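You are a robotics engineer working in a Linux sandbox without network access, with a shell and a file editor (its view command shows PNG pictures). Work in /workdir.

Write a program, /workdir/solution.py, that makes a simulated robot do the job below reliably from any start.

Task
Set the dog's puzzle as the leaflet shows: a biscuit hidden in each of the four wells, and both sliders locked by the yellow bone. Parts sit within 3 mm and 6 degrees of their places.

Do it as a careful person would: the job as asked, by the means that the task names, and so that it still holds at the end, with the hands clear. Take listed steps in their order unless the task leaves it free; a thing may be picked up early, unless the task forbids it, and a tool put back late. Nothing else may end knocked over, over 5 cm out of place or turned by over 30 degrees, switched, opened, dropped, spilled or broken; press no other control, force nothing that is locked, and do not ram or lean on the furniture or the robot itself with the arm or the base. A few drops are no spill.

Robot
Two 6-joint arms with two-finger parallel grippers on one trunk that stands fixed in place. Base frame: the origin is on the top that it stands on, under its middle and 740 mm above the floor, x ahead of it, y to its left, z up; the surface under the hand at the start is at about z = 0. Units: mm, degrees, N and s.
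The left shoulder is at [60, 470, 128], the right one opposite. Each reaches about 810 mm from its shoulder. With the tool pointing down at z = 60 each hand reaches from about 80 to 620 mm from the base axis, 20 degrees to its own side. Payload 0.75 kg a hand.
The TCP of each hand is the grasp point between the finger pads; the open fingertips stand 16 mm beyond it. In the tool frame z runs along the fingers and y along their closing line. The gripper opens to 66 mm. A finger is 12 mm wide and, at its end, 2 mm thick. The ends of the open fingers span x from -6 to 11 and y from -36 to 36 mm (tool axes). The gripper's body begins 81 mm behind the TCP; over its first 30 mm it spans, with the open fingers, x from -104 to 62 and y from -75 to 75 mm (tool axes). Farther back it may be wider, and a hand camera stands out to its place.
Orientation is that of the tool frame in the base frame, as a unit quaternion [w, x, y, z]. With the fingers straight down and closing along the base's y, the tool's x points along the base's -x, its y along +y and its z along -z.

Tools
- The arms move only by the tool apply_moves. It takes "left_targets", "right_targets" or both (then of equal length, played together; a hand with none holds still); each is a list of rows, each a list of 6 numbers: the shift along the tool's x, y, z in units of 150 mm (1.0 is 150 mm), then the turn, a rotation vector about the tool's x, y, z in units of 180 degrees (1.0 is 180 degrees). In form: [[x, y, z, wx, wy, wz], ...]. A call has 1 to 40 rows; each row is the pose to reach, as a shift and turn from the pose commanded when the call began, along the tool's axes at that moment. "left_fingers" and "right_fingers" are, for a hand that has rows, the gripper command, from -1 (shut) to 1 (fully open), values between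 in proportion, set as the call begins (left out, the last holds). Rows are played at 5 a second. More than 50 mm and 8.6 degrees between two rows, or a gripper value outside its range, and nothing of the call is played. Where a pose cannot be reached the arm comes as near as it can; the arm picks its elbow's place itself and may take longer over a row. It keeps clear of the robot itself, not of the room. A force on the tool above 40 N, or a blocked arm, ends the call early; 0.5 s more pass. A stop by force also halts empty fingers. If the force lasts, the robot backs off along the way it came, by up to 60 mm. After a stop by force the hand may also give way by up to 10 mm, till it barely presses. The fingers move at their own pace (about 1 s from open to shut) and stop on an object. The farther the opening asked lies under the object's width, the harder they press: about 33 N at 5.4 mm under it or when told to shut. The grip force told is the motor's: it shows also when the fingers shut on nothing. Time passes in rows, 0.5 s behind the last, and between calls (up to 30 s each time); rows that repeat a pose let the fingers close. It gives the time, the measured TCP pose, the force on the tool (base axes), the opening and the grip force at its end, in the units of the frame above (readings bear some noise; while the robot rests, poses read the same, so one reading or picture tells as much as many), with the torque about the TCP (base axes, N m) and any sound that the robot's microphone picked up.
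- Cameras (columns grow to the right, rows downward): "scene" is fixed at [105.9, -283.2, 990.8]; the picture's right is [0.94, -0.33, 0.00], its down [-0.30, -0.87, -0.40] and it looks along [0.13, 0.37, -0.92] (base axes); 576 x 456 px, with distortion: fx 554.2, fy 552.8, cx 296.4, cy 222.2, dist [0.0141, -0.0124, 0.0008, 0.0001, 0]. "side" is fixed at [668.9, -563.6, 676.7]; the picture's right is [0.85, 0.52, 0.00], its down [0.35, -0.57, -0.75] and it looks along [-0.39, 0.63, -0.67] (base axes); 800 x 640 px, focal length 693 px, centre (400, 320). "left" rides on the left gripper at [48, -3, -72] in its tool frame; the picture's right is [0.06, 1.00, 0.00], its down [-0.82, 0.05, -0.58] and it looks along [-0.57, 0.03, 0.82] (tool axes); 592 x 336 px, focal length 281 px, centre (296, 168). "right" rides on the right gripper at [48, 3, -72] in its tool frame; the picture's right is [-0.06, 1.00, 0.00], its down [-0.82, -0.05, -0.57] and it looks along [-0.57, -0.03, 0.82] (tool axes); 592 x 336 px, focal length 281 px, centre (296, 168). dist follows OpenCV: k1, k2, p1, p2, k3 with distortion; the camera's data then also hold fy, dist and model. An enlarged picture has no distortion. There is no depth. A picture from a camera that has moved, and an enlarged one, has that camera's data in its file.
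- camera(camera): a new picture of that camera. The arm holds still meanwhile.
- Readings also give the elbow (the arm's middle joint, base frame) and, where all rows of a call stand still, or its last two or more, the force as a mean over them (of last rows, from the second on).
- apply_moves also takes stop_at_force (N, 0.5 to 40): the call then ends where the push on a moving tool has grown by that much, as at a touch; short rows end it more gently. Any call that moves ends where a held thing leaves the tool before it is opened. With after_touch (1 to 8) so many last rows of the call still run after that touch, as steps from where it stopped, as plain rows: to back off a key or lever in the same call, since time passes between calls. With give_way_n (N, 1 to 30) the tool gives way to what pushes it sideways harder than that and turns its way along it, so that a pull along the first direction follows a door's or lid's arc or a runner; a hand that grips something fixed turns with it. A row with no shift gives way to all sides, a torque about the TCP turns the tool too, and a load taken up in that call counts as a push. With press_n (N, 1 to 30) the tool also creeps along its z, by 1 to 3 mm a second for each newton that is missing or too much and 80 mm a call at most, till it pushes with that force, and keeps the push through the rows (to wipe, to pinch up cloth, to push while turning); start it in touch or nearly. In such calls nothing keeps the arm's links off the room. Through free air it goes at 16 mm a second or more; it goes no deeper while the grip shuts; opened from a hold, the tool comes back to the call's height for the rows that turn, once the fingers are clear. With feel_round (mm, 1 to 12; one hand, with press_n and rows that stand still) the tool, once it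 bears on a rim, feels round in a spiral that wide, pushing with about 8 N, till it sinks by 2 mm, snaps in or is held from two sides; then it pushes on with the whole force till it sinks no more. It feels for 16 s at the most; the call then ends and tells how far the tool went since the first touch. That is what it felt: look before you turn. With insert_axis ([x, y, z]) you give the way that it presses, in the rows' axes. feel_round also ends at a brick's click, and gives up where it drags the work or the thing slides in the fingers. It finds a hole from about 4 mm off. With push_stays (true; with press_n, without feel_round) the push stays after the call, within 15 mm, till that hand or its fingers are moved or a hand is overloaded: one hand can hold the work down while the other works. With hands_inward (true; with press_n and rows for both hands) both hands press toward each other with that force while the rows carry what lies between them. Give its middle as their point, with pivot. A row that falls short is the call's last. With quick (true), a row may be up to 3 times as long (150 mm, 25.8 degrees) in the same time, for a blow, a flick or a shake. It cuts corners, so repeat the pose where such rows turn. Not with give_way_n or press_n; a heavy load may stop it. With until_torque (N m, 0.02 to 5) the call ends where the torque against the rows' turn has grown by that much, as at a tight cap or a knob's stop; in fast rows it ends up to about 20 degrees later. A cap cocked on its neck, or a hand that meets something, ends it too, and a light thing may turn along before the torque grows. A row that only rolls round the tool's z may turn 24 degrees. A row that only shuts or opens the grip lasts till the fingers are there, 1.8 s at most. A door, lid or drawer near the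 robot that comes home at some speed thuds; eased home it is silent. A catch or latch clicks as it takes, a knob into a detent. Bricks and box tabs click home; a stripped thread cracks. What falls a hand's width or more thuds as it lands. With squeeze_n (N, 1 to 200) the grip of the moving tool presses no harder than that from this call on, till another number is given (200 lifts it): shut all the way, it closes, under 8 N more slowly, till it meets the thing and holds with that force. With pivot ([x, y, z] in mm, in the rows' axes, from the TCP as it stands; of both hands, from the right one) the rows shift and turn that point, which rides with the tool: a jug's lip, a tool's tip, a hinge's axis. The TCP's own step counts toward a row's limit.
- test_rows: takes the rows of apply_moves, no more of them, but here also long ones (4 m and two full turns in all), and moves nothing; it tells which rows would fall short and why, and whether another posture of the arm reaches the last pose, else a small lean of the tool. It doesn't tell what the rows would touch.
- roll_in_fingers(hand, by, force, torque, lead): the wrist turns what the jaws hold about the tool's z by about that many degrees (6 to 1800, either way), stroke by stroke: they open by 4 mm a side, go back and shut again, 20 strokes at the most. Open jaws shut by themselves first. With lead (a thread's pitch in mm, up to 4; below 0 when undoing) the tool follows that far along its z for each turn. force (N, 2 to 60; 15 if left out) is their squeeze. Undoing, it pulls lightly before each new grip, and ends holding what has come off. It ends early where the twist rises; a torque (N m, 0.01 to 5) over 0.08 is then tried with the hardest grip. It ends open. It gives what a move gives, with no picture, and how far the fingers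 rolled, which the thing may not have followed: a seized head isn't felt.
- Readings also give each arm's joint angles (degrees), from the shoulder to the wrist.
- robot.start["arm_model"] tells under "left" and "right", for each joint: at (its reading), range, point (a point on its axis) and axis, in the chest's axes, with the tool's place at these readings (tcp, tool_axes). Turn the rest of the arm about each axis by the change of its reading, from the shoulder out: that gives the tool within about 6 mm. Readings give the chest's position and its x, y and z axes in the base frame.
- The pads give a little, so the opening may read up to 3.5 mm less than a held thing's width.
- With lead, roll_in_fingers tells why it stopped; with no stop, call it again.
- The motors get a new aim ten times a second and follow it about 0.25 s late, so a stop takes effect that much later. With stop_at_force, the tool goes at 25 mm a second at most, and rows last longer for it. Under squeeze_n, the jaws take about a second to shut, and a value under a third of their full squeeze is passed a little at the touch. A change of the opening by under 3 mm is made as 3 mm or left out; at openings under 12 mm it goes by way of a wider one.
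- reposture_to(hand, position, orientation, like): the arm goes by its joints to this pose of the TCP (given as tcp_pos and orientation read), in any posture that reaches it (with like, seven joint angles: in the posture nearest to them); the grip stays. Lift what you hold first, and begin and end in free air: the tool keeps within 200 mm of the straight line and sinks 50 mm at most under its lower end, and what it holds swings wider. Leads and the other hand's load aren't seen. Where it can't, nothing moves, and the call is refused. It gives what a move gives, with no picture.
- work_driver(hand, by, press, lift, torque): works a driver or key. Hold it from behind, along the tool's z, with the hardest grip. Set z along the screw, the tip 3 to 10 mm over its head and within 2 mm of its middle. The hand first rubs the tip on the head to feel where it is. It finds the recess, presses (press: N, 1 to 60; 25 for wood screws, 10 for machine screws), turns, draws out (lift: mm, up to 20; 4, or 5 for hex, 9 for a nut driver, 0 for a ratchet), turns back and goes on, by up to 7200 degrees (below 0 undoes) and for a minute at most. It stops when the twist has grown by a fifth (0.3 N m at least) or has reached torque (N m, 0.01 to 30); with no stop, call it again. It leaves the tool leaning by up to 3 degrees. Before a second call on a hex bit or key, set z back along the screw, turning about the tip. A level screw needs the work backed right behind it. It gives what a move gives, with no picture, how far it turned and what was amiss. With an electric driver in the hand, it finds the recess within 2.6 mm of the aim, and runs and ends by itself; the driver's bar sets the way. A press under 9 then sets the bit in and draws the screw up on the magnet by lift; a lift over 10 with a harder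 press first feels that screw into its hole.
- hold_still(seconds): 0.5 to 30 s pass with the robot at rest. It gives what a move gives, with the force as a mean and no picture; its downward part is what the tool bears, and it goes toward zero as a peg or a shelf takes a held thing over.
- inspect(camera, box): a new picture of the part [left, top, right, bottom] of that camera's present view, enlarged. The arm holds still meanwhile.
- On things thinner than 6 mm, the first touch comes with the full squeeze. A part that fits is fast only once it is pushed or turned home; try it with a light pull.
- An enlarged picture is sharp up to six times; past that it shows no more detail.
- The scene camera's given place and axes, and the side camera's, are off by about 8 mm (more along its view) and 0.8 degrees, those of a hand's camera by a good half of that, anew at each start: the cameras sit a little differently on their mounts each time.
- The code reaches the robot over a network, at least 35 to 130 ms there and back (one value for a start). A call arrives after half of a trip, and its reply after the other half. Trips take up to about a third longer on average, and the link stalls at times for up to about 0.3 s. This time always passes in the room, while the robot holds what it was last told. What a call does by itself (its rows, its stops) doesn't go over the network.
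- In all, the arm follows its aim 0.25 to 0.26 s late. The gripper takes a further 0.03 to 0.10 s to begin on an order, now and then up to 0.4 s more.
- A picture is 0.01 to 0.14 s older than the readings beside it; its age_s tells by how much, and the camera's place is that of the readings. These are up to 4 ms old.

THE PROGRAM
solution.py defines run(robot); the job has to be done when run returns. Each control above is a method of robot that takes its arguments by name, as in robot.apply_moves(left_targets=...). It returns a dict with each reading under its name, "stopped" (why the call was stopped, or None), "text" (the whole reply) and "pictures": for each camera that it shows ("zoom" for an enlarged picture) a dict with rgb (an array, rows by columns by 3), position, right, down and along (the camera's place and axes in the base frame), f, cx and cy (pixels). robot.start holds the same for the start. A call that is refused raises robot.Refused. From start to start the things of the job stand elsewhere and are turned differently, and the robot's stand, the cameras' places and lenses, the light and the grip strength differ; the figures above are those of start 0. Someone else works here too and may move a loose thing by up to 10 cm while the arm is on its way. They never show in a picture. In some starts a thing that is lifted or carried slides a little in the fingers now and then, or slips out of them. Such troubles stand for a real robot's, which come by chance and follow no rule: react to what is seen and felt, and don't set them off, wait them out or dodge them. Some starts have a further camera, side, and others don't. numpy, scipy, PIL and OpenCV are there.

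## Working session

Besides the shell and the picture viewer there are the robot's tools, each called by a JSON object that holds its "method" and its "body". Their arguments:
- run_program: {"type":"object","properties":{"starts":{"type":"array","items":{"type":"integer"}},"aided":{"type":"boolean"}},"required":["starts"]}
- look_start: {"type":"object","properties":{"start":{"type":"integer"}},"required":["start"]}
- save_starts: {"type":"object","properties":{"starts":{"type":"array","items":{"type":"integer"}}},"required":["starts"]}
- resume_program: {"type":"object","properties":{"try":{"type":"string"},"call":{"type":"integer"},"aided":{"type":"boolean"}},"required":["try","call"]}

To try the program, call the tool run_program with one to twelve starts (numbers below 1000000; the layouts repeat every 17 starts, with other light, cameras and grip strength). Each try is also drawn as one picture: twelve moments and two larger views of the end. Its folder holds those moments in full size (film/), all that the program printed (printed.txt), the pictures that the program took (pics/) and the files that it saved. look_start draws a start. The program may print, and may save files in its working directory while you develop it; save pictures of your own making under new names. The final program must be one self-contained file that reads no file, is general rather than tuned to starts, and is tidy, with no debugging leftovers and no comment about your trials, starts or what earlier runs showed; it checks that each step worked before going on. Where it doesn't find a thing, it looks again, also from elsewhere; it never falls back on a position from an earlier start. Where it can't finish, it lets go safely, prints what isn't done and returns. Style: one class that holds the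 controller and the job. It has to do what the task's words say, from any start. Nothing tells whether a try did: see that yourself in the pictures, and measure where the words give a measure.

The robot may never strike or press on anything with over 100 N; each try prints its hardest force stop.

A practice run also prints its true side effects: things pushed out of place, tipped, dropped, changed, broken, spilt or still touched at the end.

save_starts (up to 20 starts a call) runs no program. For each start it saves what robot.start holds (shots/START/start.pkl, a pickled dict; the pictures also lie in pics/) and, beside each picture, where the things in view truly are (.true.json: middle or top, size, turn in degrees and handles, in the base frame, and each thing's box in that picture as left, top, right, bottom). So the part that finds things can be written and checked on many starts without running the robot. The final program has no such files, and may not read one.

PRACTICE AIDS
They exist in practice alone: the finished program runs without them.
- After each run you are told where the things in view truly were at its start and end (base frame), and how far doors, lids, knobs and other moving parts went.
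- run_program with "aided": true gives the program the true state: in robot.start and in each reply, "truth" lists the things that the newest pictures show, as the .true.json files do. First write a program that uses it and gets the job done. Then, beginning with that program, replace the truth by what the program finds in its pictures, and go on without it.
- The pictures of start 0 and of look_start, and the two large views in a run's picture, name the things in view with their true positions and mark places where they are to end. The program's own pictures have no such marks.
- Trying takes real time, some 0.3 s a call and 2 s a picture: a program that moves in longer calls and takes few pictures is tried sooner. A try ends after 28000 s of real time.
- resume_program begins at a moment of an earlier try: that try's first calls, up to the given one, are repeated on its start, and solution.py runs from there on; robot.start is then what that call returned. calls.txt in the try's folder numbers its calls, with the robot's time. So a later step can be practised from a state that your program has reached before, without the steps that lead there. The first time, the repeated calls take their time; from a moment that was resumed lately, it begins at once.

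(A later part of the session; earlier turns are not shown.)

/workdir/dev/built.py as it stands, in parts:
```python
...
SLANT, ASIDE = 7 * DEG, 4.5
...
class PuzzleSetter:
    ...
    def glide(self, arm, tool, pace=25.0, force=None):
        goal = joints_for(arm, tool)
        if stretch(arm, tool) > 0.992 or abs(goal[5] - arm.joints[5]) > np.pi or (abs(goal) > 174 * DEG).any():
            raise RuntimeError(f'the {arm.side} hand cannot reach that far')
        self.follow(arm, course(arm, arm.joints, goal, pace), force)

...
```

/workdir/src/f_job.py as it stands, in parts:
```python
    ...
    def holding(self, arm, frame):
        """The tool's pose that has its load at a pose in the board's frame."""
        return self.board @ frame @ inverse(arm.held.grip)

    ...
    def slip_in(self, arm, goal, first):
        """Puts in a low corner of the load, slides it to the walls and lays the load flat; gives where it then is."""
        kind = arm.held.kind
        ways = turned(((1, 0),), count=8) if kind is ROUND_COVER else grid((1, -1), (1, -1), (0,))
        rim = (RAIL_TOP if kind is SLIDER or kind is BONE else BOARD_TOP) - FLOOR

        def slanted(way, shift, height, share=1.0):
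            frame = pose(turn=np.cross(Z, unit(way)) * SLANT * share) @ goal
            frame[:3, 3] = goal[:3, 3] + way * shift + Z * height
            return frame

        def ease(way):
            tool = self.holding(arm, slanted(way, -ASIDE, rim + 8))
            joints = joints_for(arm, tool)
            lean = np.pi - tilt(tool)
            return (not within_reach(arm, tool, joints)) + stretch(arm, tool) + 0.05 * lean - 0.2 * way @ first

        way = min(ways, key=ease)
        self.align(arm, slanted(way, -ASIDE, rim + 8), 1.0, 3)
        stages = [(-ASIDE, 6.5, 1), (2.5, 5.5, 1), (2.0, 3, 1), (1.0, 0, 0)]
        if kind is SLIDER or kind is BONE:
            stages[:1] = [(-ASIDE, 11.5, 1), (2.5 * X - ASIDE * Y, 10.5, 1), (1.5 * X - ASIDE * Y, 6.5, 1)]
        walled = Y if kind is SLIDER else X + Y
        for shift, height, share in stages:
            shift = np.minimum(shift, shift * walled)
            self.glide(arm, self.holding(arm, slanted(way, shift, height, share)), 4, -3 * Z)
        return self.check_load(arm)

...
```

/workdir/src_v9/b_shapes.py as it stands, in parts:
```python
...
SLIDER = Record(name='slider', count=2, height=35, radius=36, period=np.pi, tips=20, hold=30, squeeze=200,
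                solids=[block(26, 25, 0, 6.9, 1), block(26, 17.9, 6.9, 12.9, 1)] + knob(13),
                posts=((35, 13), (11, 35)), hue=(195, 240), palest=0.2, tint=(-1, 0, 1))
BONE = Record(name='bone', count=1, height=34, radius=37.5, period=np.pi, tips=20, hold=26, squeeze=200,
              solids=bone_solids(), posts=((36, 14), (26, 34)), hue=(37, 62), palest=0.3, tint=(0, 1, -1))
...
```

View /workdir/pics/m.png

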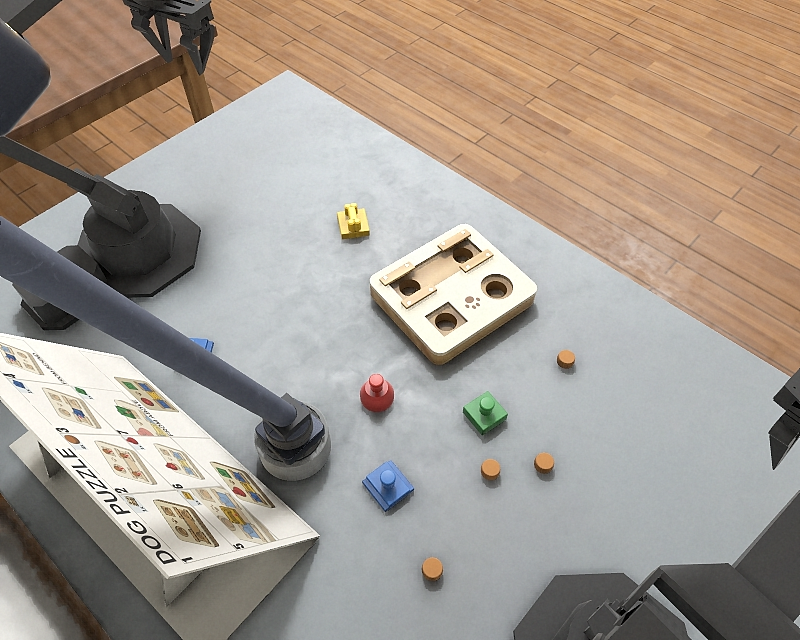

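{"method": "run_program", "body": {"starts": [118,119,120,121,122,123,124,125,126,127,128,129], "aided": true}}

```text
start 118: the program ran to its end; ended at 785 s after 531 calls; force stops 0; side effects: none; picture: runs/036_start118/film.png
truly, at the start (base frame, mm): dog puzzle board middle [388.0, 234.0, 21.0], turned -40.0 degrees; dog biscuit middle [320.0, 28.0, 8.0], turned 47.0 degrees; dog biscuit middle [383.0, -62.0, 8.0], turned 52.0 degrees; dog biscuit middle [165.0, -92.0, 8.0], turned 159.0 degrees; dog biscuit middle [7.0, -116.0, 8.0], turned 15.0 degrees; blue slider middle [79.0, -105.0, 18.0], turned -135.0 degrees; blue slider middle [128.0, 210.0, 18.0], turned -107.0 degrees; yellow bone block middle [11.0, 284.0, 17.0], turned 123.0 degrees; red round cover middle [232.0, 28.0, 26.0], turned 85.0 degrees; green square cover middle [1.0, -221.0, 20.0], turned 117.0 degrees
truly, at the end (base frame, mm): dog puzzle board middle [387.0, 236.0, 21.0], turned -40.0 degrees; dog biscuit middle [405.0, 169.0, 17.0], turned -25.0 degrees; dog biscuit middle [375.0, 303.0, 17.0], turned 84.0 degrees; dog biscuit middle [319.0, 240.0, 17.0], turned 107.0 degrees; dog biscuit middle [455.0, 239.0, 17.0], turned -175.0 degrees; blue slider middle [405.0, 169.0, 47.0], turned 140.0 degrees; blue slider middle [319.0, 241.0, 47.0], turned -40.0 degrees; yellow bone block middle [361.0, 206.0, 46.0], turned 140.0 degrees; red round cover middle [376.0, 305.0, 55.0], turned 120.0 degrees; green square cover middle [455.0, 238.0, 49.0], turned -130.0 degrees
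Setback: the biscuit is no longer where it was
The puzzle is set.
 531  784.7 END cpu 55

start 119: the program ran to its end; ended at 668 s after 482 calls; force stops 0; side effects: none; picture: runs/036_start119/film.png
truly, at the start (base frame, mm): dog puzzle board middle [356.0, 23.0, 21.0], turned -84.0 degrees; dog biscuit middle [188.0, 38.0, 8.0], turned -76.0 degrees; dog biscuit middle [165.0, 224.0, 8.0], turned 82.0 degrees; dog biscuit middle [162.0, 106.0, 8.0], turned 42.0 degrees; dog biscuit middle [262.0, 236.0, 8.0], turned 154.0 degrees; blue slider middle [369.0, 212.0, 18.0], turned 172.0 degrees; blue slider middle [378.0, -181.0, 18.0], turned -9.0 degrees; yellow bone block middle [193.0, -121.0, 17.0], turned 39.0 degrees; red round cover middle [471.0, -257.0, 26.0], turned 173.0 degrees; green square cover middle [506.0, 126.0, 20.0], turned -180.0 degrees; leaflet middle [645.0, 67.0, 133.0], turned -90.0 degrees
truly, at the end (base frame, mm): dog puzzle board middle [352.0, 21.0, 21.0], turned -84.0 degrees; dog biscuit middle [394.0, 77.0, 17.0], turned 105.0 degrees; dog biscuit middle [308.0, 72.0, 17.0], turned 155.0 degrees; blue slider middle [308.0, 73.0, 47.0], turned 96.0 degrees; blue slider middle [317.0, -39.0, 47.0], turned 96.0 degrees; yellow bone block middle [312.0, 16.0, 46.0], turned 96.0 degrees; red round cover middle [392.0, 76.0, 55.0], turned -165.0 degrees; green square cover middle [402.0, -26.0, 49.0], turned -174.0 degrees
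The puzzle is set.
 482  667.9 END cpu 39

start 120: the program ran to its end; ended at 764 s after 536 calls; force stops 0; side effects: none; picture: runs/036_start120/film.png
truly, at the start (base frame, mm): dog puzzle board middle [352.0, 49.0, 21.0], turned 12.0 degrees; dog biscuit middle [307.0, -190.0, 8.0], turned 6.0 degrees; dog biscuit middle [252.0, -252.0, 8.0], turned -2.0 degrees; dog biscuit middle [-1.0, -146.0, 8.0], turned 12.0 degrees; dog biscuit middle [4.0, -205.0, 8.0], turned 139.0 degrees; blue slider middle [108.0, -156.0, 18.0], turned 151.0 degrees; blue slider middle [82.0, 304.0, 18.0], turned 2.0 degrees; yellow bone block middle [198.0, 274.0, 17.0], turned 87.0 degrees; red round cover middle [151.0, 90.0, 26.0], turned 155.0 degrees; green square cover middle [378.0, -195.0, 20.0], turned -8.0 degrees
truly, at the end (base frame, mm): dog puzzle board middle [351.0, 49.0, 21.0], turned 12.0 degrees; dog biscuit middle [292.0, 84.0, 17.0], turned 30.0 degrees; dog biscuit middle [413.0, 21.0, 17.0], turned 44.0 degrees; dog biscuit middle [392.0, 103.0, 17.0], turned -107.0 degrees; dog biscuit middle [306.0, -1.0, 17.0], turned 130.0 degrees; blue slider middle [414.0, 21.0, 47.0], turned -168.0 degrees; blue slider middle [304.0, -2.0, 47.0], turned -168.0 degrees; yellow bone block middle [358.0, 10.0, 46.0], turned 11.0 degrees; red round cover middle [291.0, 83.0, 55.0], turned -58.0 degrees; green square cover middle [393.0, 104.0, 49.0], turned 12.0 degrees
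The puzzle is set.
 536  764.0 END cpu 42

start 121: the program ran to its end; ended at 701 s after 492 calls; force stops 0; side effects: none; picture: runs/036_start121/film.png
truly, at the start (base frame, mm): dog puzzle board middle [350.0, 9.0, 21.0], turned 170.0 degrees; dog biscuit middle [374.0, -197.0, 8.0], turned -108.0 degrees; dog biscuit middle [214.0, -271.0, 8.0], turned 128.0 degrees; dog biscuit middle [157.0, -223.0, 8.0], turned 46.0 degrees; dog biscuit middle [4.0, -251.0, 8.0], turned 93.0 degrees; blue slider middle [47.0, -135.0, 18.0], turned -99.0 degrees; blue slider middle [-5.0, 225.0, 18.0], turned -141.0 degrees; yellow bone block middle [352.0, 239.0, 17.0], turned -126.0 degrees; red round cover middle [135.0, -29.0, 26.0], turned 115.0 degrees; green square cover middle [219.0, -164.0, 20.0], turned 78.0 degrees
truly, at the end (base frame, mm): dog puzzle board middle [349.0, 10.0, 21.0], turned 171.0 degrees; dog biscuit middle [300.0, 57.0, 17.0], turned -75.0 degrees; dog biscuit middle [393.0, -44.0, 17.0], turned 129.0 degrees; dog biscuit middle [410.0, 39.0, 17.0], turned 33.0 degrees; dog biscuit middle [291.0, -27.0, 17.0], turned 173.0 degrees; blue slider middle [300.0, 58.0, 47.0], turned 171.0 degrees; blue slider middle [410.0, 40.0, 47.0], turned -9.0 degrees; yellow bone block middle [357.0, 49.0, 46.0], turned -9.0 degrees; red round cover middle [392.0, -45.0, 55.0], turned 46.0 degrees; green square cover middle [289.0, -28.0, 49.0], turned 81.0 degrees
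The puzzle is set.
 492  701.1 END cpu 40

start 122: the program ran to its end; ended at 628 s after 453 calls; force stops 0; side effects: none; picture: runs/036_start122/film.png
truly, at the start (base frame, mm): dog puzzle board middle [193.0, 9.0, 21.0], turned 164.0 degrees; dog biscuit middle [121.0, 205.0, 8.0], turned 95.0 degrees; dog biscuit middle [125.0, 264.0, 8.0], turned -52.0 degrees; dog biscuit middle [229.0, 206.0, 8.0], turned 66.0 degrees; dog biscuit middle [208.0, 302.0, 8.0], turned 133.0 degrees; blue slider middle [306.0, 243.0, 18.0], turned 1.0 degrees; blue slider middle [251.0, -254.0, 18.0], turned -129.0 degrees; yellow bone block middle [284.0, -352.0, 17.0], turned 164.0 degrees; red round cover middle [405.0, -160.0, 26.0], turned 14.0 degrees; green square cover middle [347.0, 386.0, 20.0], turned 133.0 degrees; leaflet middle [563.0, 181.0, 133.0], turned -71.0 degrees
truly, at the end (base frame, mm): dog puzzle board middle [194.0, 8.0, 21.0], turned 163.0 degrees; blue slider middle [259.0, 29.0, 47.0], turned -17.0 degrees; blue slider middle [151.0, 61.0, 47.0], turned 163.0 degrees; yellow bone block middle [206.0, 45.0, 46.0], turned 163.0 degrees; red round cover middle [230.0, -52.0, 55.0], turned 71.0 degrees; green square cover middle [130.0, -21.0, 49.0], turned -107.0 degrees
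The puzzle is set.
 453  627.7 END cpu 39

start 123: the program ran to its end; ended at 586 s after 425 calls; force stops 0; side effects: none; picture: runs/036_start123/film.png
truly, at the start (base frame, mm): dog puzzle board middle [213.0, -97.0, 21.0], turned -180.0 degrees; dog biscuit middle [355.0, 61.0, 8.0], turned 12.0 degrees; dog biscuit middle [285.0, 185.0, 8.0], turned 50.0 degrees; dog biscuit middle [432.0, 24.0, 8.0], turned -33.0 degrees; dog biscuit middle [388.0, 210.0, 8.0], turned -165.0 degrees; blue slider middle [463.0, 124.0, 18.0], turned -3.0 degrees; blue slider middle [340.0, -245.0, 18.0], turned 166.0 degrees; yellow bone block middle [132.0, -323.0, 17.0], turned -28.0 degrees; red round cover middle [242.0, -277.0, 26.0], turned 33.0 degrees; green square cover middle [316.0, 308.0, 20.0], turned -15.0 degrees; leaflet middle [631.0, -97.0, 133.0], turned -90.0 degrees
truly, at the end (base frame, mm): dog puzzle board middle [213.0, -95.0, 21.0], turned -180.0 degrees; dog biscuit middle [157.0, -55.0, 17.0], turned -16.0 degrees; dog biscuit middle [161.0, -140.0, 17.0], turned 107.0 degrees; dog biscuit middle [264.0, -140.0, 17.0], turned -14.0 degrees; dog biscuit middle [267.0, -55.0, 17.0], turned 163.0 degrees; blue slider middle [156.0, -56.0, 47.0], turned 0.0 degrees; blue slider middle [268.0, -55.0, 47.0], turned -179.0 degrees; yellow bone block middle [211.0, -56.0, 46.0], turned 0.0 degrees; red round cover middle [265.0, -142.0, 55.0], turned 33.0 degrees; green square cover middle [160.0, -140.0, 49.0], turned 0.0 degrees
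The puzzle is set.
 425  585.6 END cpu 38

start 124: the program ran to its end; ended at 705 s after 503 calls; force stops 0; side effects: none; picture: runs/036_start124/film.png
truly, at the start (base frame, mm): dog puzzle board middle [245.0, 10.0, 21.0], turned 137.0 degrees; dog biscuit middle [234.0, 221.0, 8.0], turned -103.0 degrees; dog biscuit middle [253.0, 272.0, 8.0], turned -14.0 degrees; dog biscuit middle [315.0, 250.0, 8.0], turned -86.0 degrees; dog biscuit middle [373.0, 280.0, 8.0], turned 67.0 degrees; blue slider middle [477.0, 101.0, 18.0], turned 114.0 degrees; blue slider middle [299.0, -316.0, 18.0], turned 159.0 degrees; yellow bone block middle [198.0, -230.0, 17.0], turned 177.0 degrees; red round cover middle [479.0, -200.0, 26.0], turned 169.0 degrees; green square cover middle [468.0, 314.0, 20.0], turned -37.0 degrees; leaflet middle [662.0, 50.0, 133.0], turned -82.0 degrees
truly, at the end (base frame, mm): dog puzzle board middle [244.0, 10.0, 21.0], turned 137.0 degrees; dog biscuit middle [252.0, -59.0, 17.0], turned 28.0 degrees; blue slider middle [312.0, 1.0, 47.0], turned 137.0 degrees; blue slider middle [231.0, 78.0, 47.0], turned 137.0 degrees; yellow bone block middle [271.0, 38.0, 46.0], turned 137.0 degrees; red round cover middle [250.0, -61.0, 55.0], turned -145.0 degrees; green square cover middle [175.0, 13.0, 49.0], turned -43.0 degrees
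The puzzle is set.
 503  704.8 END cpu 41

start 125: the program ran to its end; ended at 598 s after 438 calls; force stops 0; side effects: none; picture: runs/036_start125/film.png
truly, at the start (base frame, mm): dog puzzle board middle [235.0, -42.0, 21.0], turned 28.0 degrees; dog biscuit middle [186.0, 129.0, 8.0], turned -64.0 degrees; dog biscuit middle [148.0, 283.0, 8.0], turned -57.0 degrees; dog biscuit middle [322.0, 209.0, 8.0], turned 60.0 degrees; dog biscuit middle [291.0, 309.0, 8.0], turned 67.0 degrees; blue slider middle [438.0, 224.0, 18.0], turned 110.0 degrees; blue slider middle [304.0, -372.0, 18.0], turned 136.0 degrees; yellow bone block middle [493.0, -245.0, 17.0], turned 25.0 degrees; red round cover middle [210.0, -317.0, 26.0], turned -109.0 degrees; green square cover middle [359.0, 300.0, 20.0], turned -30.0 degrees; leaflet middle [640.0, 60.0, 133.0], turned -96.0 degrees
truly, at the end (base frame, mm): dog puzzle board middle [234.0, -43.0, 21.0], turned 28.0 degrees; dog biscuit middle [203.0, -103.0, 17.0], turned -83.0 degrees; dog biscuit middle [260.0, 22.0, 17.0], turned 158.0 degrees; dog biscuit middle [302.0, -52.0, 17.0], turned 43.0 degrees; dog biscuit middle [166.0, -27.0, 17.0], turned 105.0 degrees; blue slider middle [302.0, -51.0, 47.0], turned 28.0 degrees; blue slider middle [203.0, -104.0, 47.0], turned -152.0 degrees; yellow bone block middle [252.0, -79.0, 46.0], turned 28.0 degrees; red round cover middle [167.0, -27.0, 55.0], turned -67.0 degrees; green square cover middle [258.0, 23.0, 49.0], turned -62.0 degrees
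The puzzle is set.
 438  598.0 END cpu 40

start 126: the program ran to its end; ended at 643 s after 467 calls; force stops 0; side effects: none; picture: runs/036_start126/film.png
truly, at the start (base frame, mm): dog puzzle board middle [308.0, -64.0, 21.0], turned -180.0 degrees; dog biscuit middle [265.0, 106.0, 8.0], turned -91.0 degrees; dog biscuit middle [206.0, 140.0, 8.0], turned 158.0 degrees; dog biscuit middle [258.0, 166.0, 8.0], turned -132.0 degrees; dog biscuit middle [198.0, 251.0, 8.0], turned 165.0 degrees; blue slider middle [418.0, 126.0, 18.0], turned -173.0 degrees; blue slider middle [283.0, -294.0, 18.0], turned -17.0 degrees; yellow bone block middle [160.0, -241.0, 17.0], turned 74.0 degrees; red round cover middle [380.0, -206.0, 26.0], turned 110.0 degrees; green square cover middle [304.0, 319.0, 20.0], turned 172.0 degrees; leaflet middle [586.0, -111.0, 133.0], turned -97.0 degrees
truly, at the end (base frame, mm): dog puzzle board middle [306.0, -65.0, 21.0], turned 180.0 degrees; dog biscuit middle [357.0, -112.0, 17.0], turned -121.0 degrees; dog biscuit middle [254.0, -112.0, 17.0], turned 139.0 degrees; blue slider middle [250.0, -25.0, 47.0], turned 180.0 degrees; blue slider middle [362.0, -25.0, 47.0], turned 0.0 degrees; yellow bone block middle [305.0, -25.0, 46.0], turned -1.0 degrees; red round cover middle [358.0, -112.0, 55.0], turned 124.0 degrees; green square cover middle [253.0, -110.0, 49.0], turned 180.0 degrees
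Setback: the round cover is no longer where it was
The puzzle is set.
 467  643.0 END cpu 44

start 127: the program ran to its end; ended at 633 s after 459 calls; force stops 0; side effects: none; picture: runs/036_start127/film.png
truly, at the start (base frame, mm): dog puzzle board middle [219.0, 12.0, 21.0], turned -11.0 degrees; dog biscuit middle [234.0, 201.0, 8.0], turned 77.0 degrees; dog biscuit middle [251.0, 265.0, 8.0], turned -53.0 degrees; dog biscuit middle [325.0, 179.0, 8.0], turned 2.0 degrees; dog biscuit middle [332.0, 294.0, 8.0], turned 102.0 degrees; blue slider middle [462.0, 129.0, 18.0], turned -60.0 degrees; blue slider middle [325.0, -422.0, 18.0], turned -52.0 degrees; yellow bone block middle [292.0, -294.0, 17.0], turned 104.0 degrees; red round cover middle [209.0, -146.0, 26.0], turned 95.0 degrees; green square cover middle [494.0, 214.0, 20.0], turned -106.0 degrees; leaflet middle [632.0, -152.0, 133.0], turned -104.0 degrees
truly, at the end (base frame, mm): dog puzzle board middle [216.0, 13.0, 21.0], turned -11.0 degrees; dog biscuit middle [276.0, 48.0, 17.0], turned -84.0 degrees; dog biscuit middle [174.0, 69.0, 17.0], turned -172.0 degrees; dog biscuit middle [262.0, -35.0, 17.0], turned -70.0 degrees; dog biscuit middle [154.0, -16.0, 17.0], turned -10.0 degrees; blue slider middle [263.0, -38.0, 47.0], turned -11.0 degrees; blue slider middle [153.0, -15.0, 47.0], turned 169.0 degrees; yellow bone block middle [207.0, -27.0, 46.0], turned 169.0 degrees; red round cover middle [173.0, 67.0, 55.0], turned 111.0 degrees; green square cover middle [275.0, 49.0, 49.0], turned -101.0 degrees
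The puzzle is set.
 459  632.9 END cpu 41

start 128: the program ran to its end; ended at 700 s after 512 calls; force stops 0; side effects: none; picture: runs/036_start128/film.png
truly, at the start (base frame, mm): dog puzzle board middle [368.0, -108.0, 21.0], turned -82.0 degrees; dog biscuit middle [175.0, -35.0, 8.0], turned 164.0 degrees; dog biscuit middle [244.0, 60.0, 8.0], turned 101.0 degrees; dog biscuit middle [443.0, 80.0, 8.0], turned -125.0 degrees; dog biscuit middle [336.0, 221.0, 8.0], turned -55.0 degrees; blue slider middle [377.0, 89.0, 18.0], turned 0.0 degrees; blue slider middle [347.0, -320.0, 18.0], turned 90.0 degrees; yellow bone block middle [458.0, -429.0, 17.0], turned -22.0 degrees; red round cover middle [160.0, -248.0, 26.0], turned -90.0 degrees; green square cover middle [357.0, 294.0, 20.0], turned -133.0 degrees; leaflet middle [640.0, -10.0, 133.0], turned -76.0 degrees
truly, at the end (base frame, mm): dog puzzle board middle [366.0, -112.0, 21.0], turned -82.0 degrees; dog biscuit middle [320.0, -63.0, 17.0], turned 31.0 degrees; dog biscuit middle [420.0, -157.0, 17.0], turned 128.0 degrees; blue slider middle [334.0, -172.0, 47.0], turned 98.0 degrees; blue slider middle [320.0, -61.0, 47.0], turned 98.0 degrees; yellow bone block middle [326.0, -118.0, 46.0], turned 98.0 degrees; red round cover middle [404.0, -54.0, 55.0], turned -98.0 degrees; green square cover middle [418.0, -158.0, 49.0], turned 98.0 degrees
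Setback: the biscuit is no longer where it was
The puzzle is set.
 512  699.7 END cpu 48

start 129: the program ran to its end; ended at 665 s after 435 calls; force stops 0; side effects: none; picture: runs/036_start129/film.png
truly, at the start (base frame, mm): dog puzzle board middle [217.0, -48.0, 21.0], turned -92.0 degrees; dog biscuit middle [-5.0, 223.0, 8.0], turned 141.0 degrees; dog biscuit middle [141.0, 304.0, 8.0], turned 40.0 degrees; dog biscuit middle [72.0, 88.0, 8.0], turned 164.0 degrees; dog biscuit middle [234.0, 221.0, 8.0], turned 138.0 degrees; blue slider middle [233.0, 134.0, 18.0], turned 179.0 degrees; blue slider middle [108.0, -309.0, 18.0], turned -42.0 degrees; yellow bone block middle [16.0, -172.0, 17.0], turned 152.0 degrees; red round cover middle [284.0, -230.0, 26.0], turned 115.0 degrees; green square cover middle [219.0, 340.0, 20.0], turned 50.0 degrees; leaflet middle [511.0, -137.0, 133.0], turned -86.0 degrees
truly, at the end (base frame, mm): dog puzzle board middle [217.0, -48.0, 21.0], turned -92.0 degrees; dog biscuit middle [264.0, 2.0, 17.0], turned -165.0 degrees; dog biscuit middle [261.0, -101.0, 17.0], turned -179.0 degrees; dog biscuit middle [175.0, -102.0, 17.0], turned 150.0 degrees; dog biscuit middle [178.0, 9.0, 17.0], turned -42.0 degrees; blue slider middle [176.0, -103.0, 47.0], turned -92.0 degrees; blue slider middle [179.0, 9.0, 47.0], turned -92.0 degrees; yellow bone block middle [176.0, -48.0, 46.0], turned 88.0 degrees; red round cover middle [264.0, 1.0, 55.0], turned 48.0 degrees; green square cover middle [260.0, -101.0, 49.0], turned 88.0 degrees
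Setback: the round cover is not where it was
The puzzle is set.
 435  664.4 END cpu 40
```

```bash
cd /workdir && for d in runs/036_start*; do echo $d; grep -h "SETBACK\|BISC\|FINAL\|NOTE" $d/trace.txt | cut -c1-260 | sed 's/ tilt 0 yaw 0//g'; done
```

```text
runs/036_start118
 167  257.9 SETBACK in pick : the biscuit is no longer where it was 
 198  307.9 NOTE centre from [2.6 0.6]
 214  333.6 NOTE centred to [-0.7 -0.2]
 329  491.9 NOTE centre from [-2.6 1.6]
 343  512.2 NOTE centred to [-2.1 0.4]
 343  512.2 NOTE centre from [-2.1 0.4]
 356  527.9 NOTE centred to [1.2 0.5]
 444  645.3 NOTE centre from [-2.5 0.6]
 460  668.1 NOTE centred to [-1.2 0.3]
 531  784.7 BISC [0.8 -0.6 0.0] tilt 0 yaw -0 | [1.4 0.2 0.0] | [-0.3 -2.4 0.0] | [-1.8 0.0 0.0]
 531  784.7 FINAL sl[0.2 0.1 0.5] | sl[1.4 0.2 0.5] | bo[-0.6 0.3 0.0] | ro[-0.8 -0.2 0.0] | sq[-1.2 -0.8 0.0]
runs/036_start119
 127  189.7 NOTE centre from [-1.5 0.5]
 148  216.1 NOTE centred to [-1.5 -0.4]
 178  256.6 NOTE centre from [-1.3 0.7]
 198  281.8 NOTE centred to [-1.9 1.9]
 198  281.8 NOTE centre from [-1.9 1.9]
 216  304.5 NOTE centred to [-0.6 0.7]
 388  529.7 NOTE centre from [-2.0 -0.5]
 403  548.8 NOTE centred to [0.5 1.3]
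 482  667.9 BISC [0.2 1.6 0.0] | [-110.8 1.6 0.0] | [0.7 1.6 0.0] tilt 0 yaw -0 | [-103.3 1.6 0.0] tilt 0 yaw -0
 482  667.9 FINAL sl[-0.8 1.7 0.5] | sl[0.5 -1.1 0.5] | bo[0.8 -0.3 0.0] | ro[1.5 -0.5 0.0] tilt 0 yaw -0 | sq[-0.0 -1.2 0.0]
runs/036_start120
 147  204.2 NOTE centre from [1.2 1.9]
 165  230.0 NOTE centred to [1.8 -1.0]
 165  230.0 NOTE centre from [1.8 -1.0]
 185  254.9 NOTE centred to [0.4 1.4]
 234  322.1 NOTE centre from [2.4 1.8]
 255  355.1 NOTE centred to [-0.6 -1.1]
 346  486.1 NOTE centre from [-0.1 2.1]
 361  511.3 NOTE centred to [-0.0 -0.6]
 468  659.7 NOTE centre from [-0.5 -1.6]
 491  691.3 NOTE centred to [-0.1 -0.8]
 536  764.0 BISC [1.1 0.4 0.0] tilt 0 yaw -0 | [-0.7 -0.3 0.0] tilt 0 yaw -0 | [1.6 0.5 0.0] | [-0.7 -1.7 0.0]
 536  764.0 FINAL sl[-1.1 -0.1 0.5] | sl[0.3 -0.5 0.5] | bo[-1.3 0.4 0.0] tilt 0 yaw -1 | ro[0.4 -0.3 0.0] tilt 0 yaw -0 | sq[0.5 -0.9 0.0]
runs/036_start121
 209  279.3 NOTE centre from [-0.2 2.2]
 225  302.8 NOTE centred to [-0.9 -0.1]
 386  558.5 NOTE centre from [1.7 -1.8]
 406  584.8 NOTE centred to [-0.3 -0.7]
 492  701.1 BISC [-0.2 1.8 0.0] | [0.2 1.2 0.0] tilt 0 yaw -0 | [0.1 0.5 0.0] tilt 0 yaw -0 | [-0.5 -0.4 0.0]
 492  701.1 FINAL sl[-0.1 0.8 0.5] | sl[0.4 0.3 0.5] | bo[-1.8 0.2 0.0] | ro[0.9 1.6 0.0] tilt 0 yaw -0 | sq[1.3 0.9 0.0]
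runs/036_start122
 102  148.6 NOTE centre from [-2.4 -1.5]
 118  170.2 NOTE centred to [-0.2 -0.5]
 118  170.2 NOTE centre from [-2.7 0.5]
 141  201.7 NOTE centred to [0.1 0.2]
 362  488.6 NOTE centre from [0.1 -2.4]
 378  512.1 NOTE centred to [-0.4 -0.7]
 453  627.7 BISC [107.9 87.4 -0.0] | [-3.1 87.4 -0.0] | [104.4 1.4 -0.0] | [0.4 1.4 -0.0]
 453  627.7 FINAL sl[-0.5 0.9 0.5] | sl[1.1 1.9 0.5] | bo[-0.7 1.1 -0.0] | ro[0.0 0.9 -0.0] | sq[0.7 0.4 -0.0]
runs/036_start123
 168  240.0 NOTE centre from [0.6 2.3]
 183  266.0 NOTE centred to [0.3 -0.5]
 425  585.6 BISC [1.5 0.0 0.0] tilt 0 yaw -0 | [0.5 -0.0 0.0] | [1.0 -1.0 0.0] tilt 0 yaw -0 | [0.0 -1.0 0.0] tilt 0 yaw -0
 425  585.6 FINAL sl[0.5 0.0 0.5] tilt 0 yaw 1 | sl[1.5 1.0 0.5] | bo[2.0 1.0 0.0] | ro[0.0 1.0 0.0] tilt 0 yaw -0 | sq[1.0 -1.0 0.0]
runs/036_start124
 156  223.8 NOTE centre from [-0.9 -1.3]
 174  247.2 NOTE centred to [-1.4 -0.5]
 209  292.4 NOTE centre from [-2.2 2.0]
 229  318.8 NOTE centred to [-1.9 0.8]
 229  318.8 NOTE centre from [-1.9 0.8]
 247  342.1 NOTE centred to [-0.6 0.3]
 324  449.4 NOTE centre from [1.1 1.1]
 341  474.4 NOTE centred to [0.5 0.2]
 436  600.9 NOTE centre from [-1.8 -0.1]
 457  631.7 NOTE centred to [-0.3 0.8]
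 503  704.8 BISC [2.6 85.0 0.0] tilt 0 yaw -0 | [-108.4 85.0 0.0] tilt 0 yaw -0 | [-0.9 -1.0 0.0] tilt 0 yaw -0 | [-104.9 -1.0 0.0] tilt 0 yaw -0
 503  704.8 FINAL sl[-0.4 0.2 0.5] | sl[0.4 -0.9 0.5] | bo[-0.7 1.1 0.0] | ro[-0.8 1.8 0.0] tilt 0 yaw -0 | sq[0.5 -1.1 0.0]
runs/036_start125
 154  218.3 NOTE centre from [-1.8 -0.6]
 172  246.9 NOTE centred to [-0.4 0.4]
 172  246.9 NOTE centre from [-0.3 -1.9]
 188  266.6 NOTE centred to [-0.1 -0.7]
 188  266.6 NOTE centre from [2.7 -1.0]
 202  288.0 NOTE centred to [1.0 -0.4]
 438  598.0 BISC [-0.0 1.6 0.0] | [0.3 0.1 0.0] | [-0.5 0.1 0.0] | [1.5 -0.8 0.0] tilt 0 yaw -0
 438  598.0 FINAL sl[-0.5 0.7 0.5] | sl[0.8 1.0 0.5] | bo[-1.0 -0.2 0.0] | ro[0.4 -0.4 0.0] | sq[0.2 1.0 0.0]
runs/036_start126
 104  153.3 NOTE centre from [-0.4 1.7]
 121  180.8 NOTE centred to [-0.2 -0.6]
 354  473.4 SETBACK in pick : the round cover is no longer where it was 
 395  535.8 NOTE centre from [-0.0 1.8]
 409  556.8 NOTE centred to [-0.1 1.4]
 467  643.0 BISC [4.5 87.0 0.0] tilt 0 yaw -0 | [-3.5 87.0 0.0] | [1.0 1.0 0.0] tilt 0 yaw -0 | [0.0 1.0 0.0]
 467  643.0 FINAL sl[-0.5 0.0 0.5] | sl[0.5 0.0 0.5] | bo[1.0 0.0 0.0] tilt 0 yaw -1 | ro[0.0 1.0 0.0] | sq[1.0 -1.0 0.0]
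runs/036_start127
 162  228.9 NOTE centre from [1.3 -3.9]
 178  253.3 NOTE centred to [-0.2 0.2]
 217  312.9 NOTE centre from [-1.2 1.1]
 234  338.0 NOTE centred to [-0.2 -0.3]
 301  428.5 NOTE centre from [-0.2 1.7]
 317  450.3 NOTE centred to [-0.5 1.4]
 459  632.9 BISC [0.2 -0.3 0.0] tilt 0 yaw -0 | [-1.2 1.7 0.0] | [0.1 1.0 0.0] | [0.2 -0.2 0.0] tilt 0 yaw -0
 459  632.9 FINAL sl[-1.0 0.5 0.5] | sl[0.4 -1.1 0.5] | bo[-1.2 -1.0 0.0] | ro[-0.5 -1.2 0.0] tilt 0 yaw -0 | sq[-1.0 0.6 0.0]
runs/036_start128
 105  149.5 NOTE centre from [3.0 0.0]
 123  176.8 NOTE centred to [1.0 -0.3]
 123  176.8 NOTE centre from [0.1 1.8]
 139  200.8 NOTE centred to [-0.4 0.0]
 194  277.2 SETBACK in pick : the biscuit is no longer where it was 
 248  350.4 NOTE centre from [1.6 -1.2]
 263  368.8 NOTE centred to [0.1 0.8]
 512  699.7 BISC [0.6 1.3 0.0] | [-3.4 87.2 0.0] tilt 0 yaw -0 | [-2.9 -84.7 0.0] | [0.1 1.2 0.0] tilt 0 yaw -0
 512  699.7 FINAL sl[-1.4 1.5 0.5] | sl[-0.5 -0.0 0.5] | bo[0.4 -0.4 0.0] | ro[-0.1 -0.3 0.0] | sq[0.8 -0.9 0.0]
runs/036_start129
 341  525.0 SETBACK in pick : the round cover is not where it was 
 435  664.4 BISC [-0.1 -1.0 0.0] | [-0.1 -0.1 0.0] | [0.4 -0.8 0.0] tilt 0 yaw -0 | [-0.6 -0.2 0.0]
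 435  664.4 FINAL sl[-0.1 0.0 0.5] | sl[0.9 0.9 0.5] | bo[1.4 -1.0 0.0] | ro[1.4 -0.7 0.0] | sq[-0.5 -1.2 0.0]
```

```bash
cd /workdir && python3 - <<'E'
p='src/f_job.py'; s=open(p).read()
old=s[s.index("        stages = [(-ASIDE, 6.5, 1), (2.5, 5.5, 1)"):s.index("            self.glide(arm, self.holding(arm, slanted(way, shift, height, share)), 4, -3 * Z)")]
new="""        along = 0 * X if kind is SLIDER else X  # a slider finds no wall along the channel
        stages = [(-ASIDE, 6.5, 1), (2.5 * (along + Y), 5.5, 1), (2 * (along + Y), 3, 1), (along + Y, 0, 0)]
        if kind is SLIDER or kind is BONE:
            stages[:1] = [(-ASIDE, 11.5, 1), (2.5 * along - ASIDE * Y, 10.5, 1), (1.5 * along - ASIDE * Y, 6.5, 1)]
        for shift, height, share in stages:
"""
open(p,'w').write(s.replace(old,new))
E
cat src/a_geometry.py src/b_shapes.py
```

```text
"""Sets the dog's puzzle: four biscuits, two sliders, the bone and both covers.

Poses are 4 x 4 matrices, lengths are in mm and angles in radians.
"""
from contextlib import suppress
from dataclasses import make_dataclass
from itertools import chain
from types import SimpleNamespace as Record

import cv2
import numpy as np

DEG = np.pi / 180
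X, Y, Z = np.eye(3)


# ---------------------------------------------------------------- poses

def rotation(vector):
    return cv2.Rodrigues(np.asarray(vector, float))[0]


def rotation_vector(matrix):
    skew = np.array([matrix[2, 1] - matrix[1, 2], matrix[0, 2] - matrix[2, 0], matrix[1, 0] - matrix[0, 1]]) / 2
    sine, cosine = np.linalg.norm(skew), (matrix[0, 0] + matrix[1, 1] + matrix[2, 2] - 1) / 2
    if sine < 1e-4:
        return skew if cosine > 0 else cv2.Rodrigues(np.array(matrix[:3, :3]))[0].ravel()
    return skew * np.arctan2(sine, cosine) / sine


def pose(shift=(0, 0, 0), turn=(0, 0, 0)):
    result = np.eye(4)
    result[:3, :3], result[:3, 3] = rotation(turn), shift
    return result


def pose_of_axes(position, axes):
    u, _, v = np.linalg.svd(np.array(axes, float).T)
    result = pose(position)
    result[:3, :3] = u @ v
    return result


def pose_of_quaternion(position, quaternion):
    vector = np.array(quaternion[1:], float)
    sine = max(np.linalg.norm(vector), 1e-9)
    return pose(position, vector / sine * 2 * np.arctan2(sine, quaternion[0]))


def quaternion_of(frame):
    turn = rotation_vector(frame)
    half = np.linalg.norm(turn) / 2
    return np.r_[np.cos(half), np.sin(half) * unit(turn)]


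def inverse(frame):
    result = np.eye(4)
    result[:3, :3] = frame[:3, :3].T
    result[:3, 3] = -frame[:3, 3] @ frame[:3, :3]
    return result


def difference(start, end):
    """Shift and turn from one pose to another, in the axes of the first."""
    step = inverse(start) @ end
    return np.r_[step[:3, 3], rotation_vector(step)]


def apart(one, other):
    """The level distance between two poses."""
    return np.linalg.norm(one[:2, 3] - other[:2, 3])


def near_enough(miss, flat, height):
    return np.hypot(miss[0], miss[1]) < flat and abs(miss[2]) < height and np.linalg.norm(miss[3:]) < 1.5 * DEG


def blend(start, end, share):
    step = difference(start, end) * share
    return start @ pose(step[:3], step[3:])


def transform(frame, points):
    return np.asarray(points, float) @ frame[:3, :3].T + frame[:3, 3]


def raised(frame, height):
    return pose(Z * height) @ frame


def heading(frame):
    return np.arctan2(frame[1, 0] - frame[0, 1], frame[0, 0] + frame[1, 1])


def tilt(frame):
    return np.arccos(np.clip(frame[2, 2], -1, 1))


def levelled(frame, height=0.0):
    return pose((frame[0, 3], frame[1, 3], height), Z * heading(frame))


def wrapped(angle, period=2 * np.pi):
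    return (angle + period / 2) % period - period / 2


def unit(vectors):
    return vectors / np.maximum(np.linalg.norm(vectors, axis=-1, keepdims=True), 1e-9)


def grid(*axes):
    return np.stack(np.meshgrid(*axes, indexing='ij'), -1).reshape(-1, len(axes)).astype(float)


def altered(record, **changes):
    return Record(**{**vars(record), **changes})


# ---------------------------------------------------------------- shapes
# The board's x runs along its channel, its y from the channel toward the paw print.

RAIL_TOP, BOARD_TOP, FLOOR, WELL_FLOOR = 42.0, 37.0, 29.0, 9.0
CHANNEL_Y, CHANNEL_END, SLIDER_X = -40.0, 82.5, 55.5
ROUND_AT, SQUARE_AT = (-52.0, 46.0), (52.0, 46.0)
WELLS = ((-SLIDER_X, CHANNEL_Y), (SLIDER_X, CHANNEL_Y), ROUND_AT, SQUARE_AT)
WELL_RADIUS = 17.0
FINGERTIP = 16.0


def board_height(x, y):
    """Height of the bare board over points of its own frame; 0 beside it."""
    along, across = abs(x), abs(y - CHANNEL_Y)
    height = BOARD_TOP * (np.hypot(np.maximum(along - 88.5, 0), np.maximum(abs(y) - 75.5, 0)) < 16.5)
    height[(along < CHANNEL_END) & (across < 26)] = FLOOR
    height[np.hypot(x - ROUND_AT[0], y - ROUND_AT[1]) < 26] = FLOOR
    height[np.maximum(abs(x - SQUARE_AT[0]), abs(y - SQUARE_AT[1])) < 24] = FLOOR
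    height[np.minimum(np.hypot(along - SLIDER_X, across),
                      np.hypot(along - SQUARE_AT[0], y - SQUARE_AT[1])) < WELL_RADIUS] = WELL_FLOOR
    height[(along > 29.2) & (along < 89.8) & (across > 20.3) & (across < 35.7)] = RAIL_TOP
    return height


def line_edge(start, end, bright, spacing=3.0, polar=1):
    """Rows of point, tangent, way to the brighter side, and whether that side is sure."""
    start, end = np.array(start, float), np.array(end, float)
    count = max(2, int(np.linalg.norm(end - start) / spacing))
    share = 0.04 + 0.92 * (np.arange(count)[:, None] + 0.5) / count
    return np.c_[start + (end - start) * share, np.tile(np.r_[unit(end - start), bright, polar], (count, 1))]


def oval_edge(centre, a, b, count, outward=1, polar=1, first=0.0, span=2 * np.pi):
    angle = first + span * (np.arange(count) + 0.5) / count
    cos, sin, zero = np.cos(angle), np.sin(angle), np.zeros(count)
    return np.c_[np.c_[a * cos, b * sin, zero] + centre, unit(np.c_[-a * sin, b * cos, zero]),
                 outward * unit(np.c_[b * cos, a * sin, zero]), zero + polar]


def board_edges():
    top, paw, rail = BOARD_TOP, BOARD_TOP + 0.4, RAIL_TOP - 0.2
    sx, sy = SQUARE_AT
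    edges = [oval_edge((*ROUND_AT, top), 25.9, 25.9, 60), oval_edge((0, 40.2, paw), 7.5, 6.6, 18)]
    edges += [oval_edge((*well, FLOOR), WELL_RADIUS, WELL_RADIUS, 36) for well in WELLS]
    for s in (1, -1):
        edges += [line_edge((-88.5, 92 * s, top), (88.5, 92 * s, top), -s * Y, 4),
                  line_edge((105 * s, -75.5, top), (105 * s, 75.5, top), -s * X, 4),
                  line_edge((-29, CHANNEL_Y + 26 * s, top), (29, CHANNEL_Y + 26 * s, top), s * Y, 2),
                  line_edge((CHANNEL_END * s, -60, top), (CHANNEL_END * s, -20, top), s * X),
                  line_edge((sx - 24, sy + 24 * s, top), (sx + 24, sy + 24 * s, top), s * Y, 2.5),
                  line_edge((sx + 24 * s, sy - 24, top), (sx + 24 * s, sy + 24, top), s * X, 2.5),
                  oval_edge((11.05 * s, 47.7, paw), 3, 3.85, 10), oval_edge((3.95 * s, 55.25, paw), 3, 3.85, 10)]
        for t in (1, -1):
            inner, outer = CHANNEL_Y + 20.2 * t, CHANNEL_Y + 35.8 * t
            corner, first = (88.5 * s, 75.5 * t, top), np.arctan2(t, s) - np.pi / 4
            edges += [oval_edge(corner, 16.5, 16.5, 5, -1, 1, first, np.pi / 2),
                      line_edge((29.2 * s, inner, rail), (89.8 * s, inner, rail), t * Y, 4, 0),
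                      line_edge((29.2 * s, outer, rail), (89.8 * s, outer, rail), t * Y, 4, 0),
                      line_edge((29.2 * s, inner, rail), (29.2 * s, outer, rail), -s * X, 4, 0),
                      line_edge((89.8 * s, inner, rail), (89.8 * s, outer, rail), s * X, 4, 0)]
            edges += [oval_edge((x * s, CHANNEL_Y + 31 * t, RAIL_TOP + 0.3), 2.85, 2.85, 8, 1, 0) for x in (38, 81)]
    return np.vstack(edges)


def finger_edges(opening):
    """The outline of both fingers as the hand's camera sees it, in the tool frame."""
    edges = []
    for s in (1, -1):
        near, far = np.array([7.7, s * opening / 2, FINGERTIP]), np.array([-2.25, s * opening / 2, FINGERTIP])
        back = near + 1.6 * s * Y
        edges += [line_edge(near, far, -s * Y, 1), line_edge(near, back, X + Z, 1),
                  line_edge(back, back + 22 * np.array([0.192, 0.463 * s, -1]), X + s * Y, 1),
                  line_edge(far, far + 50 * np.array([-0.36, 0.1 * s, -1]), -s * Y, 2)]
    return np.vstack(edges)


def finger_solid(opening, side):
    """Corners of a hull round one finger, in the tool frame."""
    corners = [(7.7 + 0.192 * h, y, FINGERTIP - h) for h in (0, 66) for y in (0.1 * h, 1.6 + 0.463 * h)]
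    corners += [(-2.3 - 0.36 * h, y, FINGERTIP - h) for h in (0, 66) for y in (0.1 * h, 1.6 + 0.463 * h)]
    return (np.array(corners) + Y * opening / 2) * (1, side, 1)


def block(half_x, half_y, low, high, bevel):
    corners = grid((1, -1), (1, -1), (1, -1))[:, None]
    ways = np.array([X, Y, Z, unit(X + Y), unit(X + Z), unit(Y + Z)])
    half = np.array([half_x, half_y, (high - low) / 2])
    return (corners * (half - bevel + bevel * ways)).reshape(-1, 3) + Z * (low + high) / 2


def turned(profile, x=0.0, y=0.0, count=36):
    angle = np.arange(count) * 2 * np.pi / count
    return np.vstack([np.c_[x + r * np.cos(angle), y + r * np.sin(angle), np.full(count, z)] for r, z in profile])


def knob(foot):
    head = ((8.7, 14.6), (10, 15.1), (10.5, 16.4), (10.5, 20.2), (10, 21.4), (8.7, 21.9))
    return [turned(((9, foot), (9, foot + 16)), count=24), turned([(r, foot + z) for r, z in head], count=24)]


def bone_solids():
    posts = [turned(((6.2, 14), (6.2, 32), (4.1, 34)), x, y, 16) for x, y in grid((19, -19), (5.25, -5.25))]
    return [block(28, 25, 0, 14, 1.3), block(16, 6, 14, 34, 2.2)] + posts


# solids: convex pieces; posts: (radius, height) of cylinders round it; period: the turn that looks the same (0: any);
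# tips, hold: heights of the fingertips and of the pads' touch in the grip; squeeze: the grip's force in N;
# hue, palest: its range of hues and least saturation; tint: the mix of colours that shows it best.
BISCUIT = Record(name='biscuit', count=4, height=15.5, radius=13.5, period=0, tips=5.5, hold=8.5, squeeze=6,
                 solids=[turned(((11.6, 0), (12.8, 1.3), (13.35, 5.5), (13.35, 9.8), (12.8, 14), (11.6, 15.3)))],
                 posts=((13.5, 16),), hue=(17, 35), palest=0.3, tint=(1, 0, -1))
SLIDER = Record(name='slider', count=2, height=35, radius=36, period=np.pi, tips=20, hold=30, squeeze=200,
                solids=[block(26, 25, 0, 6.9, 1), block(26, 17.9, 6.9, 12.9, 1)] + knob(13),
                posts=((35, 13), (11, 35)), hue=(195, 240), palest=0.2, tint=(-1, 0, 1))
BONE = Record(name='bone', count=1, height=34, radius=37.5, period=np.pi, tips=20, hold=26, squeeze=200,
              solids=bone_solids(), posts=((36, 14), (26, 34)), hue=(37, 62), palest=0.3, tint=(0, 1, -1))
ROUND_COVER = Record(name='round cover', count=1, height=52, radius=25, period=0, tips=37, hold=47, squeeze=200,
                     solids=[turned(((25, 0), (25, 11.7), (16.2, 29.8)), count=48)] + knob(29.8),
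                     posts=((25, 20), (20, 30), (11, 52)), hue=(-14, 11), palest=0.22, tint=(1, -1, 0))
SQUARE_COVER = Record(name='square cover', count=1, height=40, radius=32.5, period=np.pi / 2, tips=25, hold=35,
                      squeeze=200, solids=[block(23, 23, 0, 17.9, 1.2)] + knob(17.9),
                      posts=((31, 18), (11, 40)), hue=(90, 155), palest=0.14, tint=(-1, 1, 0))
KINDS = (BISCUIT, SLIDER, BONE, ROUND_COVER, SQUARE_COVER)
BOARD_EDGES = board_edges()
BOARD_SOLID = np.vstack([turned(((16.5, 0), (16.5, BOARD_TOP)), x, y, 16)
                         for x, y in grid((88.5, -88.5), (75.5, -75.5))])
Part = make_dataclass('Part', ['kind', 'pose'], eq=False)
Place = make_dataclass('Place', ['kind', 'name', 'rest', 'entry', 'part', 'nudges'], eq=False)

# The leaflet's frame lies in the middle of its lower edge, with y pointing to its back.
LEAFLET_HALF, LEAFLET_DEPTH, LEAFLET_TOP = 210.0, 193.0, np.array([0.0, 148.0, 263.0])
LEAFLET_SOLID = np.array([X * s * LEAFLET_HALF + corner for s in (1, -1)
                          for corner in (0 * Y, LEAFLET_TOP, Y * LEAFLET_DEPTH)])


def leaflet_places():
    """The places in the board's frame, in the leaflet's order; a part is put in at entry and ends at rest."""
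    def place(kind, name, rest, entry=None):
        return Place(kind, name, pose(rest), pose(entry or rest), None, 0)

    gap = (0, CHANNEL_Y, FLOOR)
    names = ('first slider', 'second slider', 'round cover', 'square cover')
    return [*(place(BISCUIT, f'biscuit under the {name}', (*at, WELL_FLOOR), (*at, FLOOR + 2))
              for name, at in zip(names, WELLS)),
            *(place(SLIDER, name, (*at, FLOOR), gap) for name, at in zip(names[:2], WELLS)),
            place(BONE, 'bone', gap),
            place(ROUND_COVER, names[2], (*ROUND_AT, FLOOR)),
            place(SQUARE_COVER, names[3], (*SQUARE_AT, FLOOR))]


def thickness(kind, yaw):
    """What the fingers span when they take a part at this yaw of the hand; None where they get no hold."""
    if kind is not BONE:
        return 26.5 if kind is BISCUIT else 21.0
    return 12.0 if abs(np.sin(yaw)) < 0.01 else 50.4 if abs(np.cos(yaw)) < 0.01 else None
```

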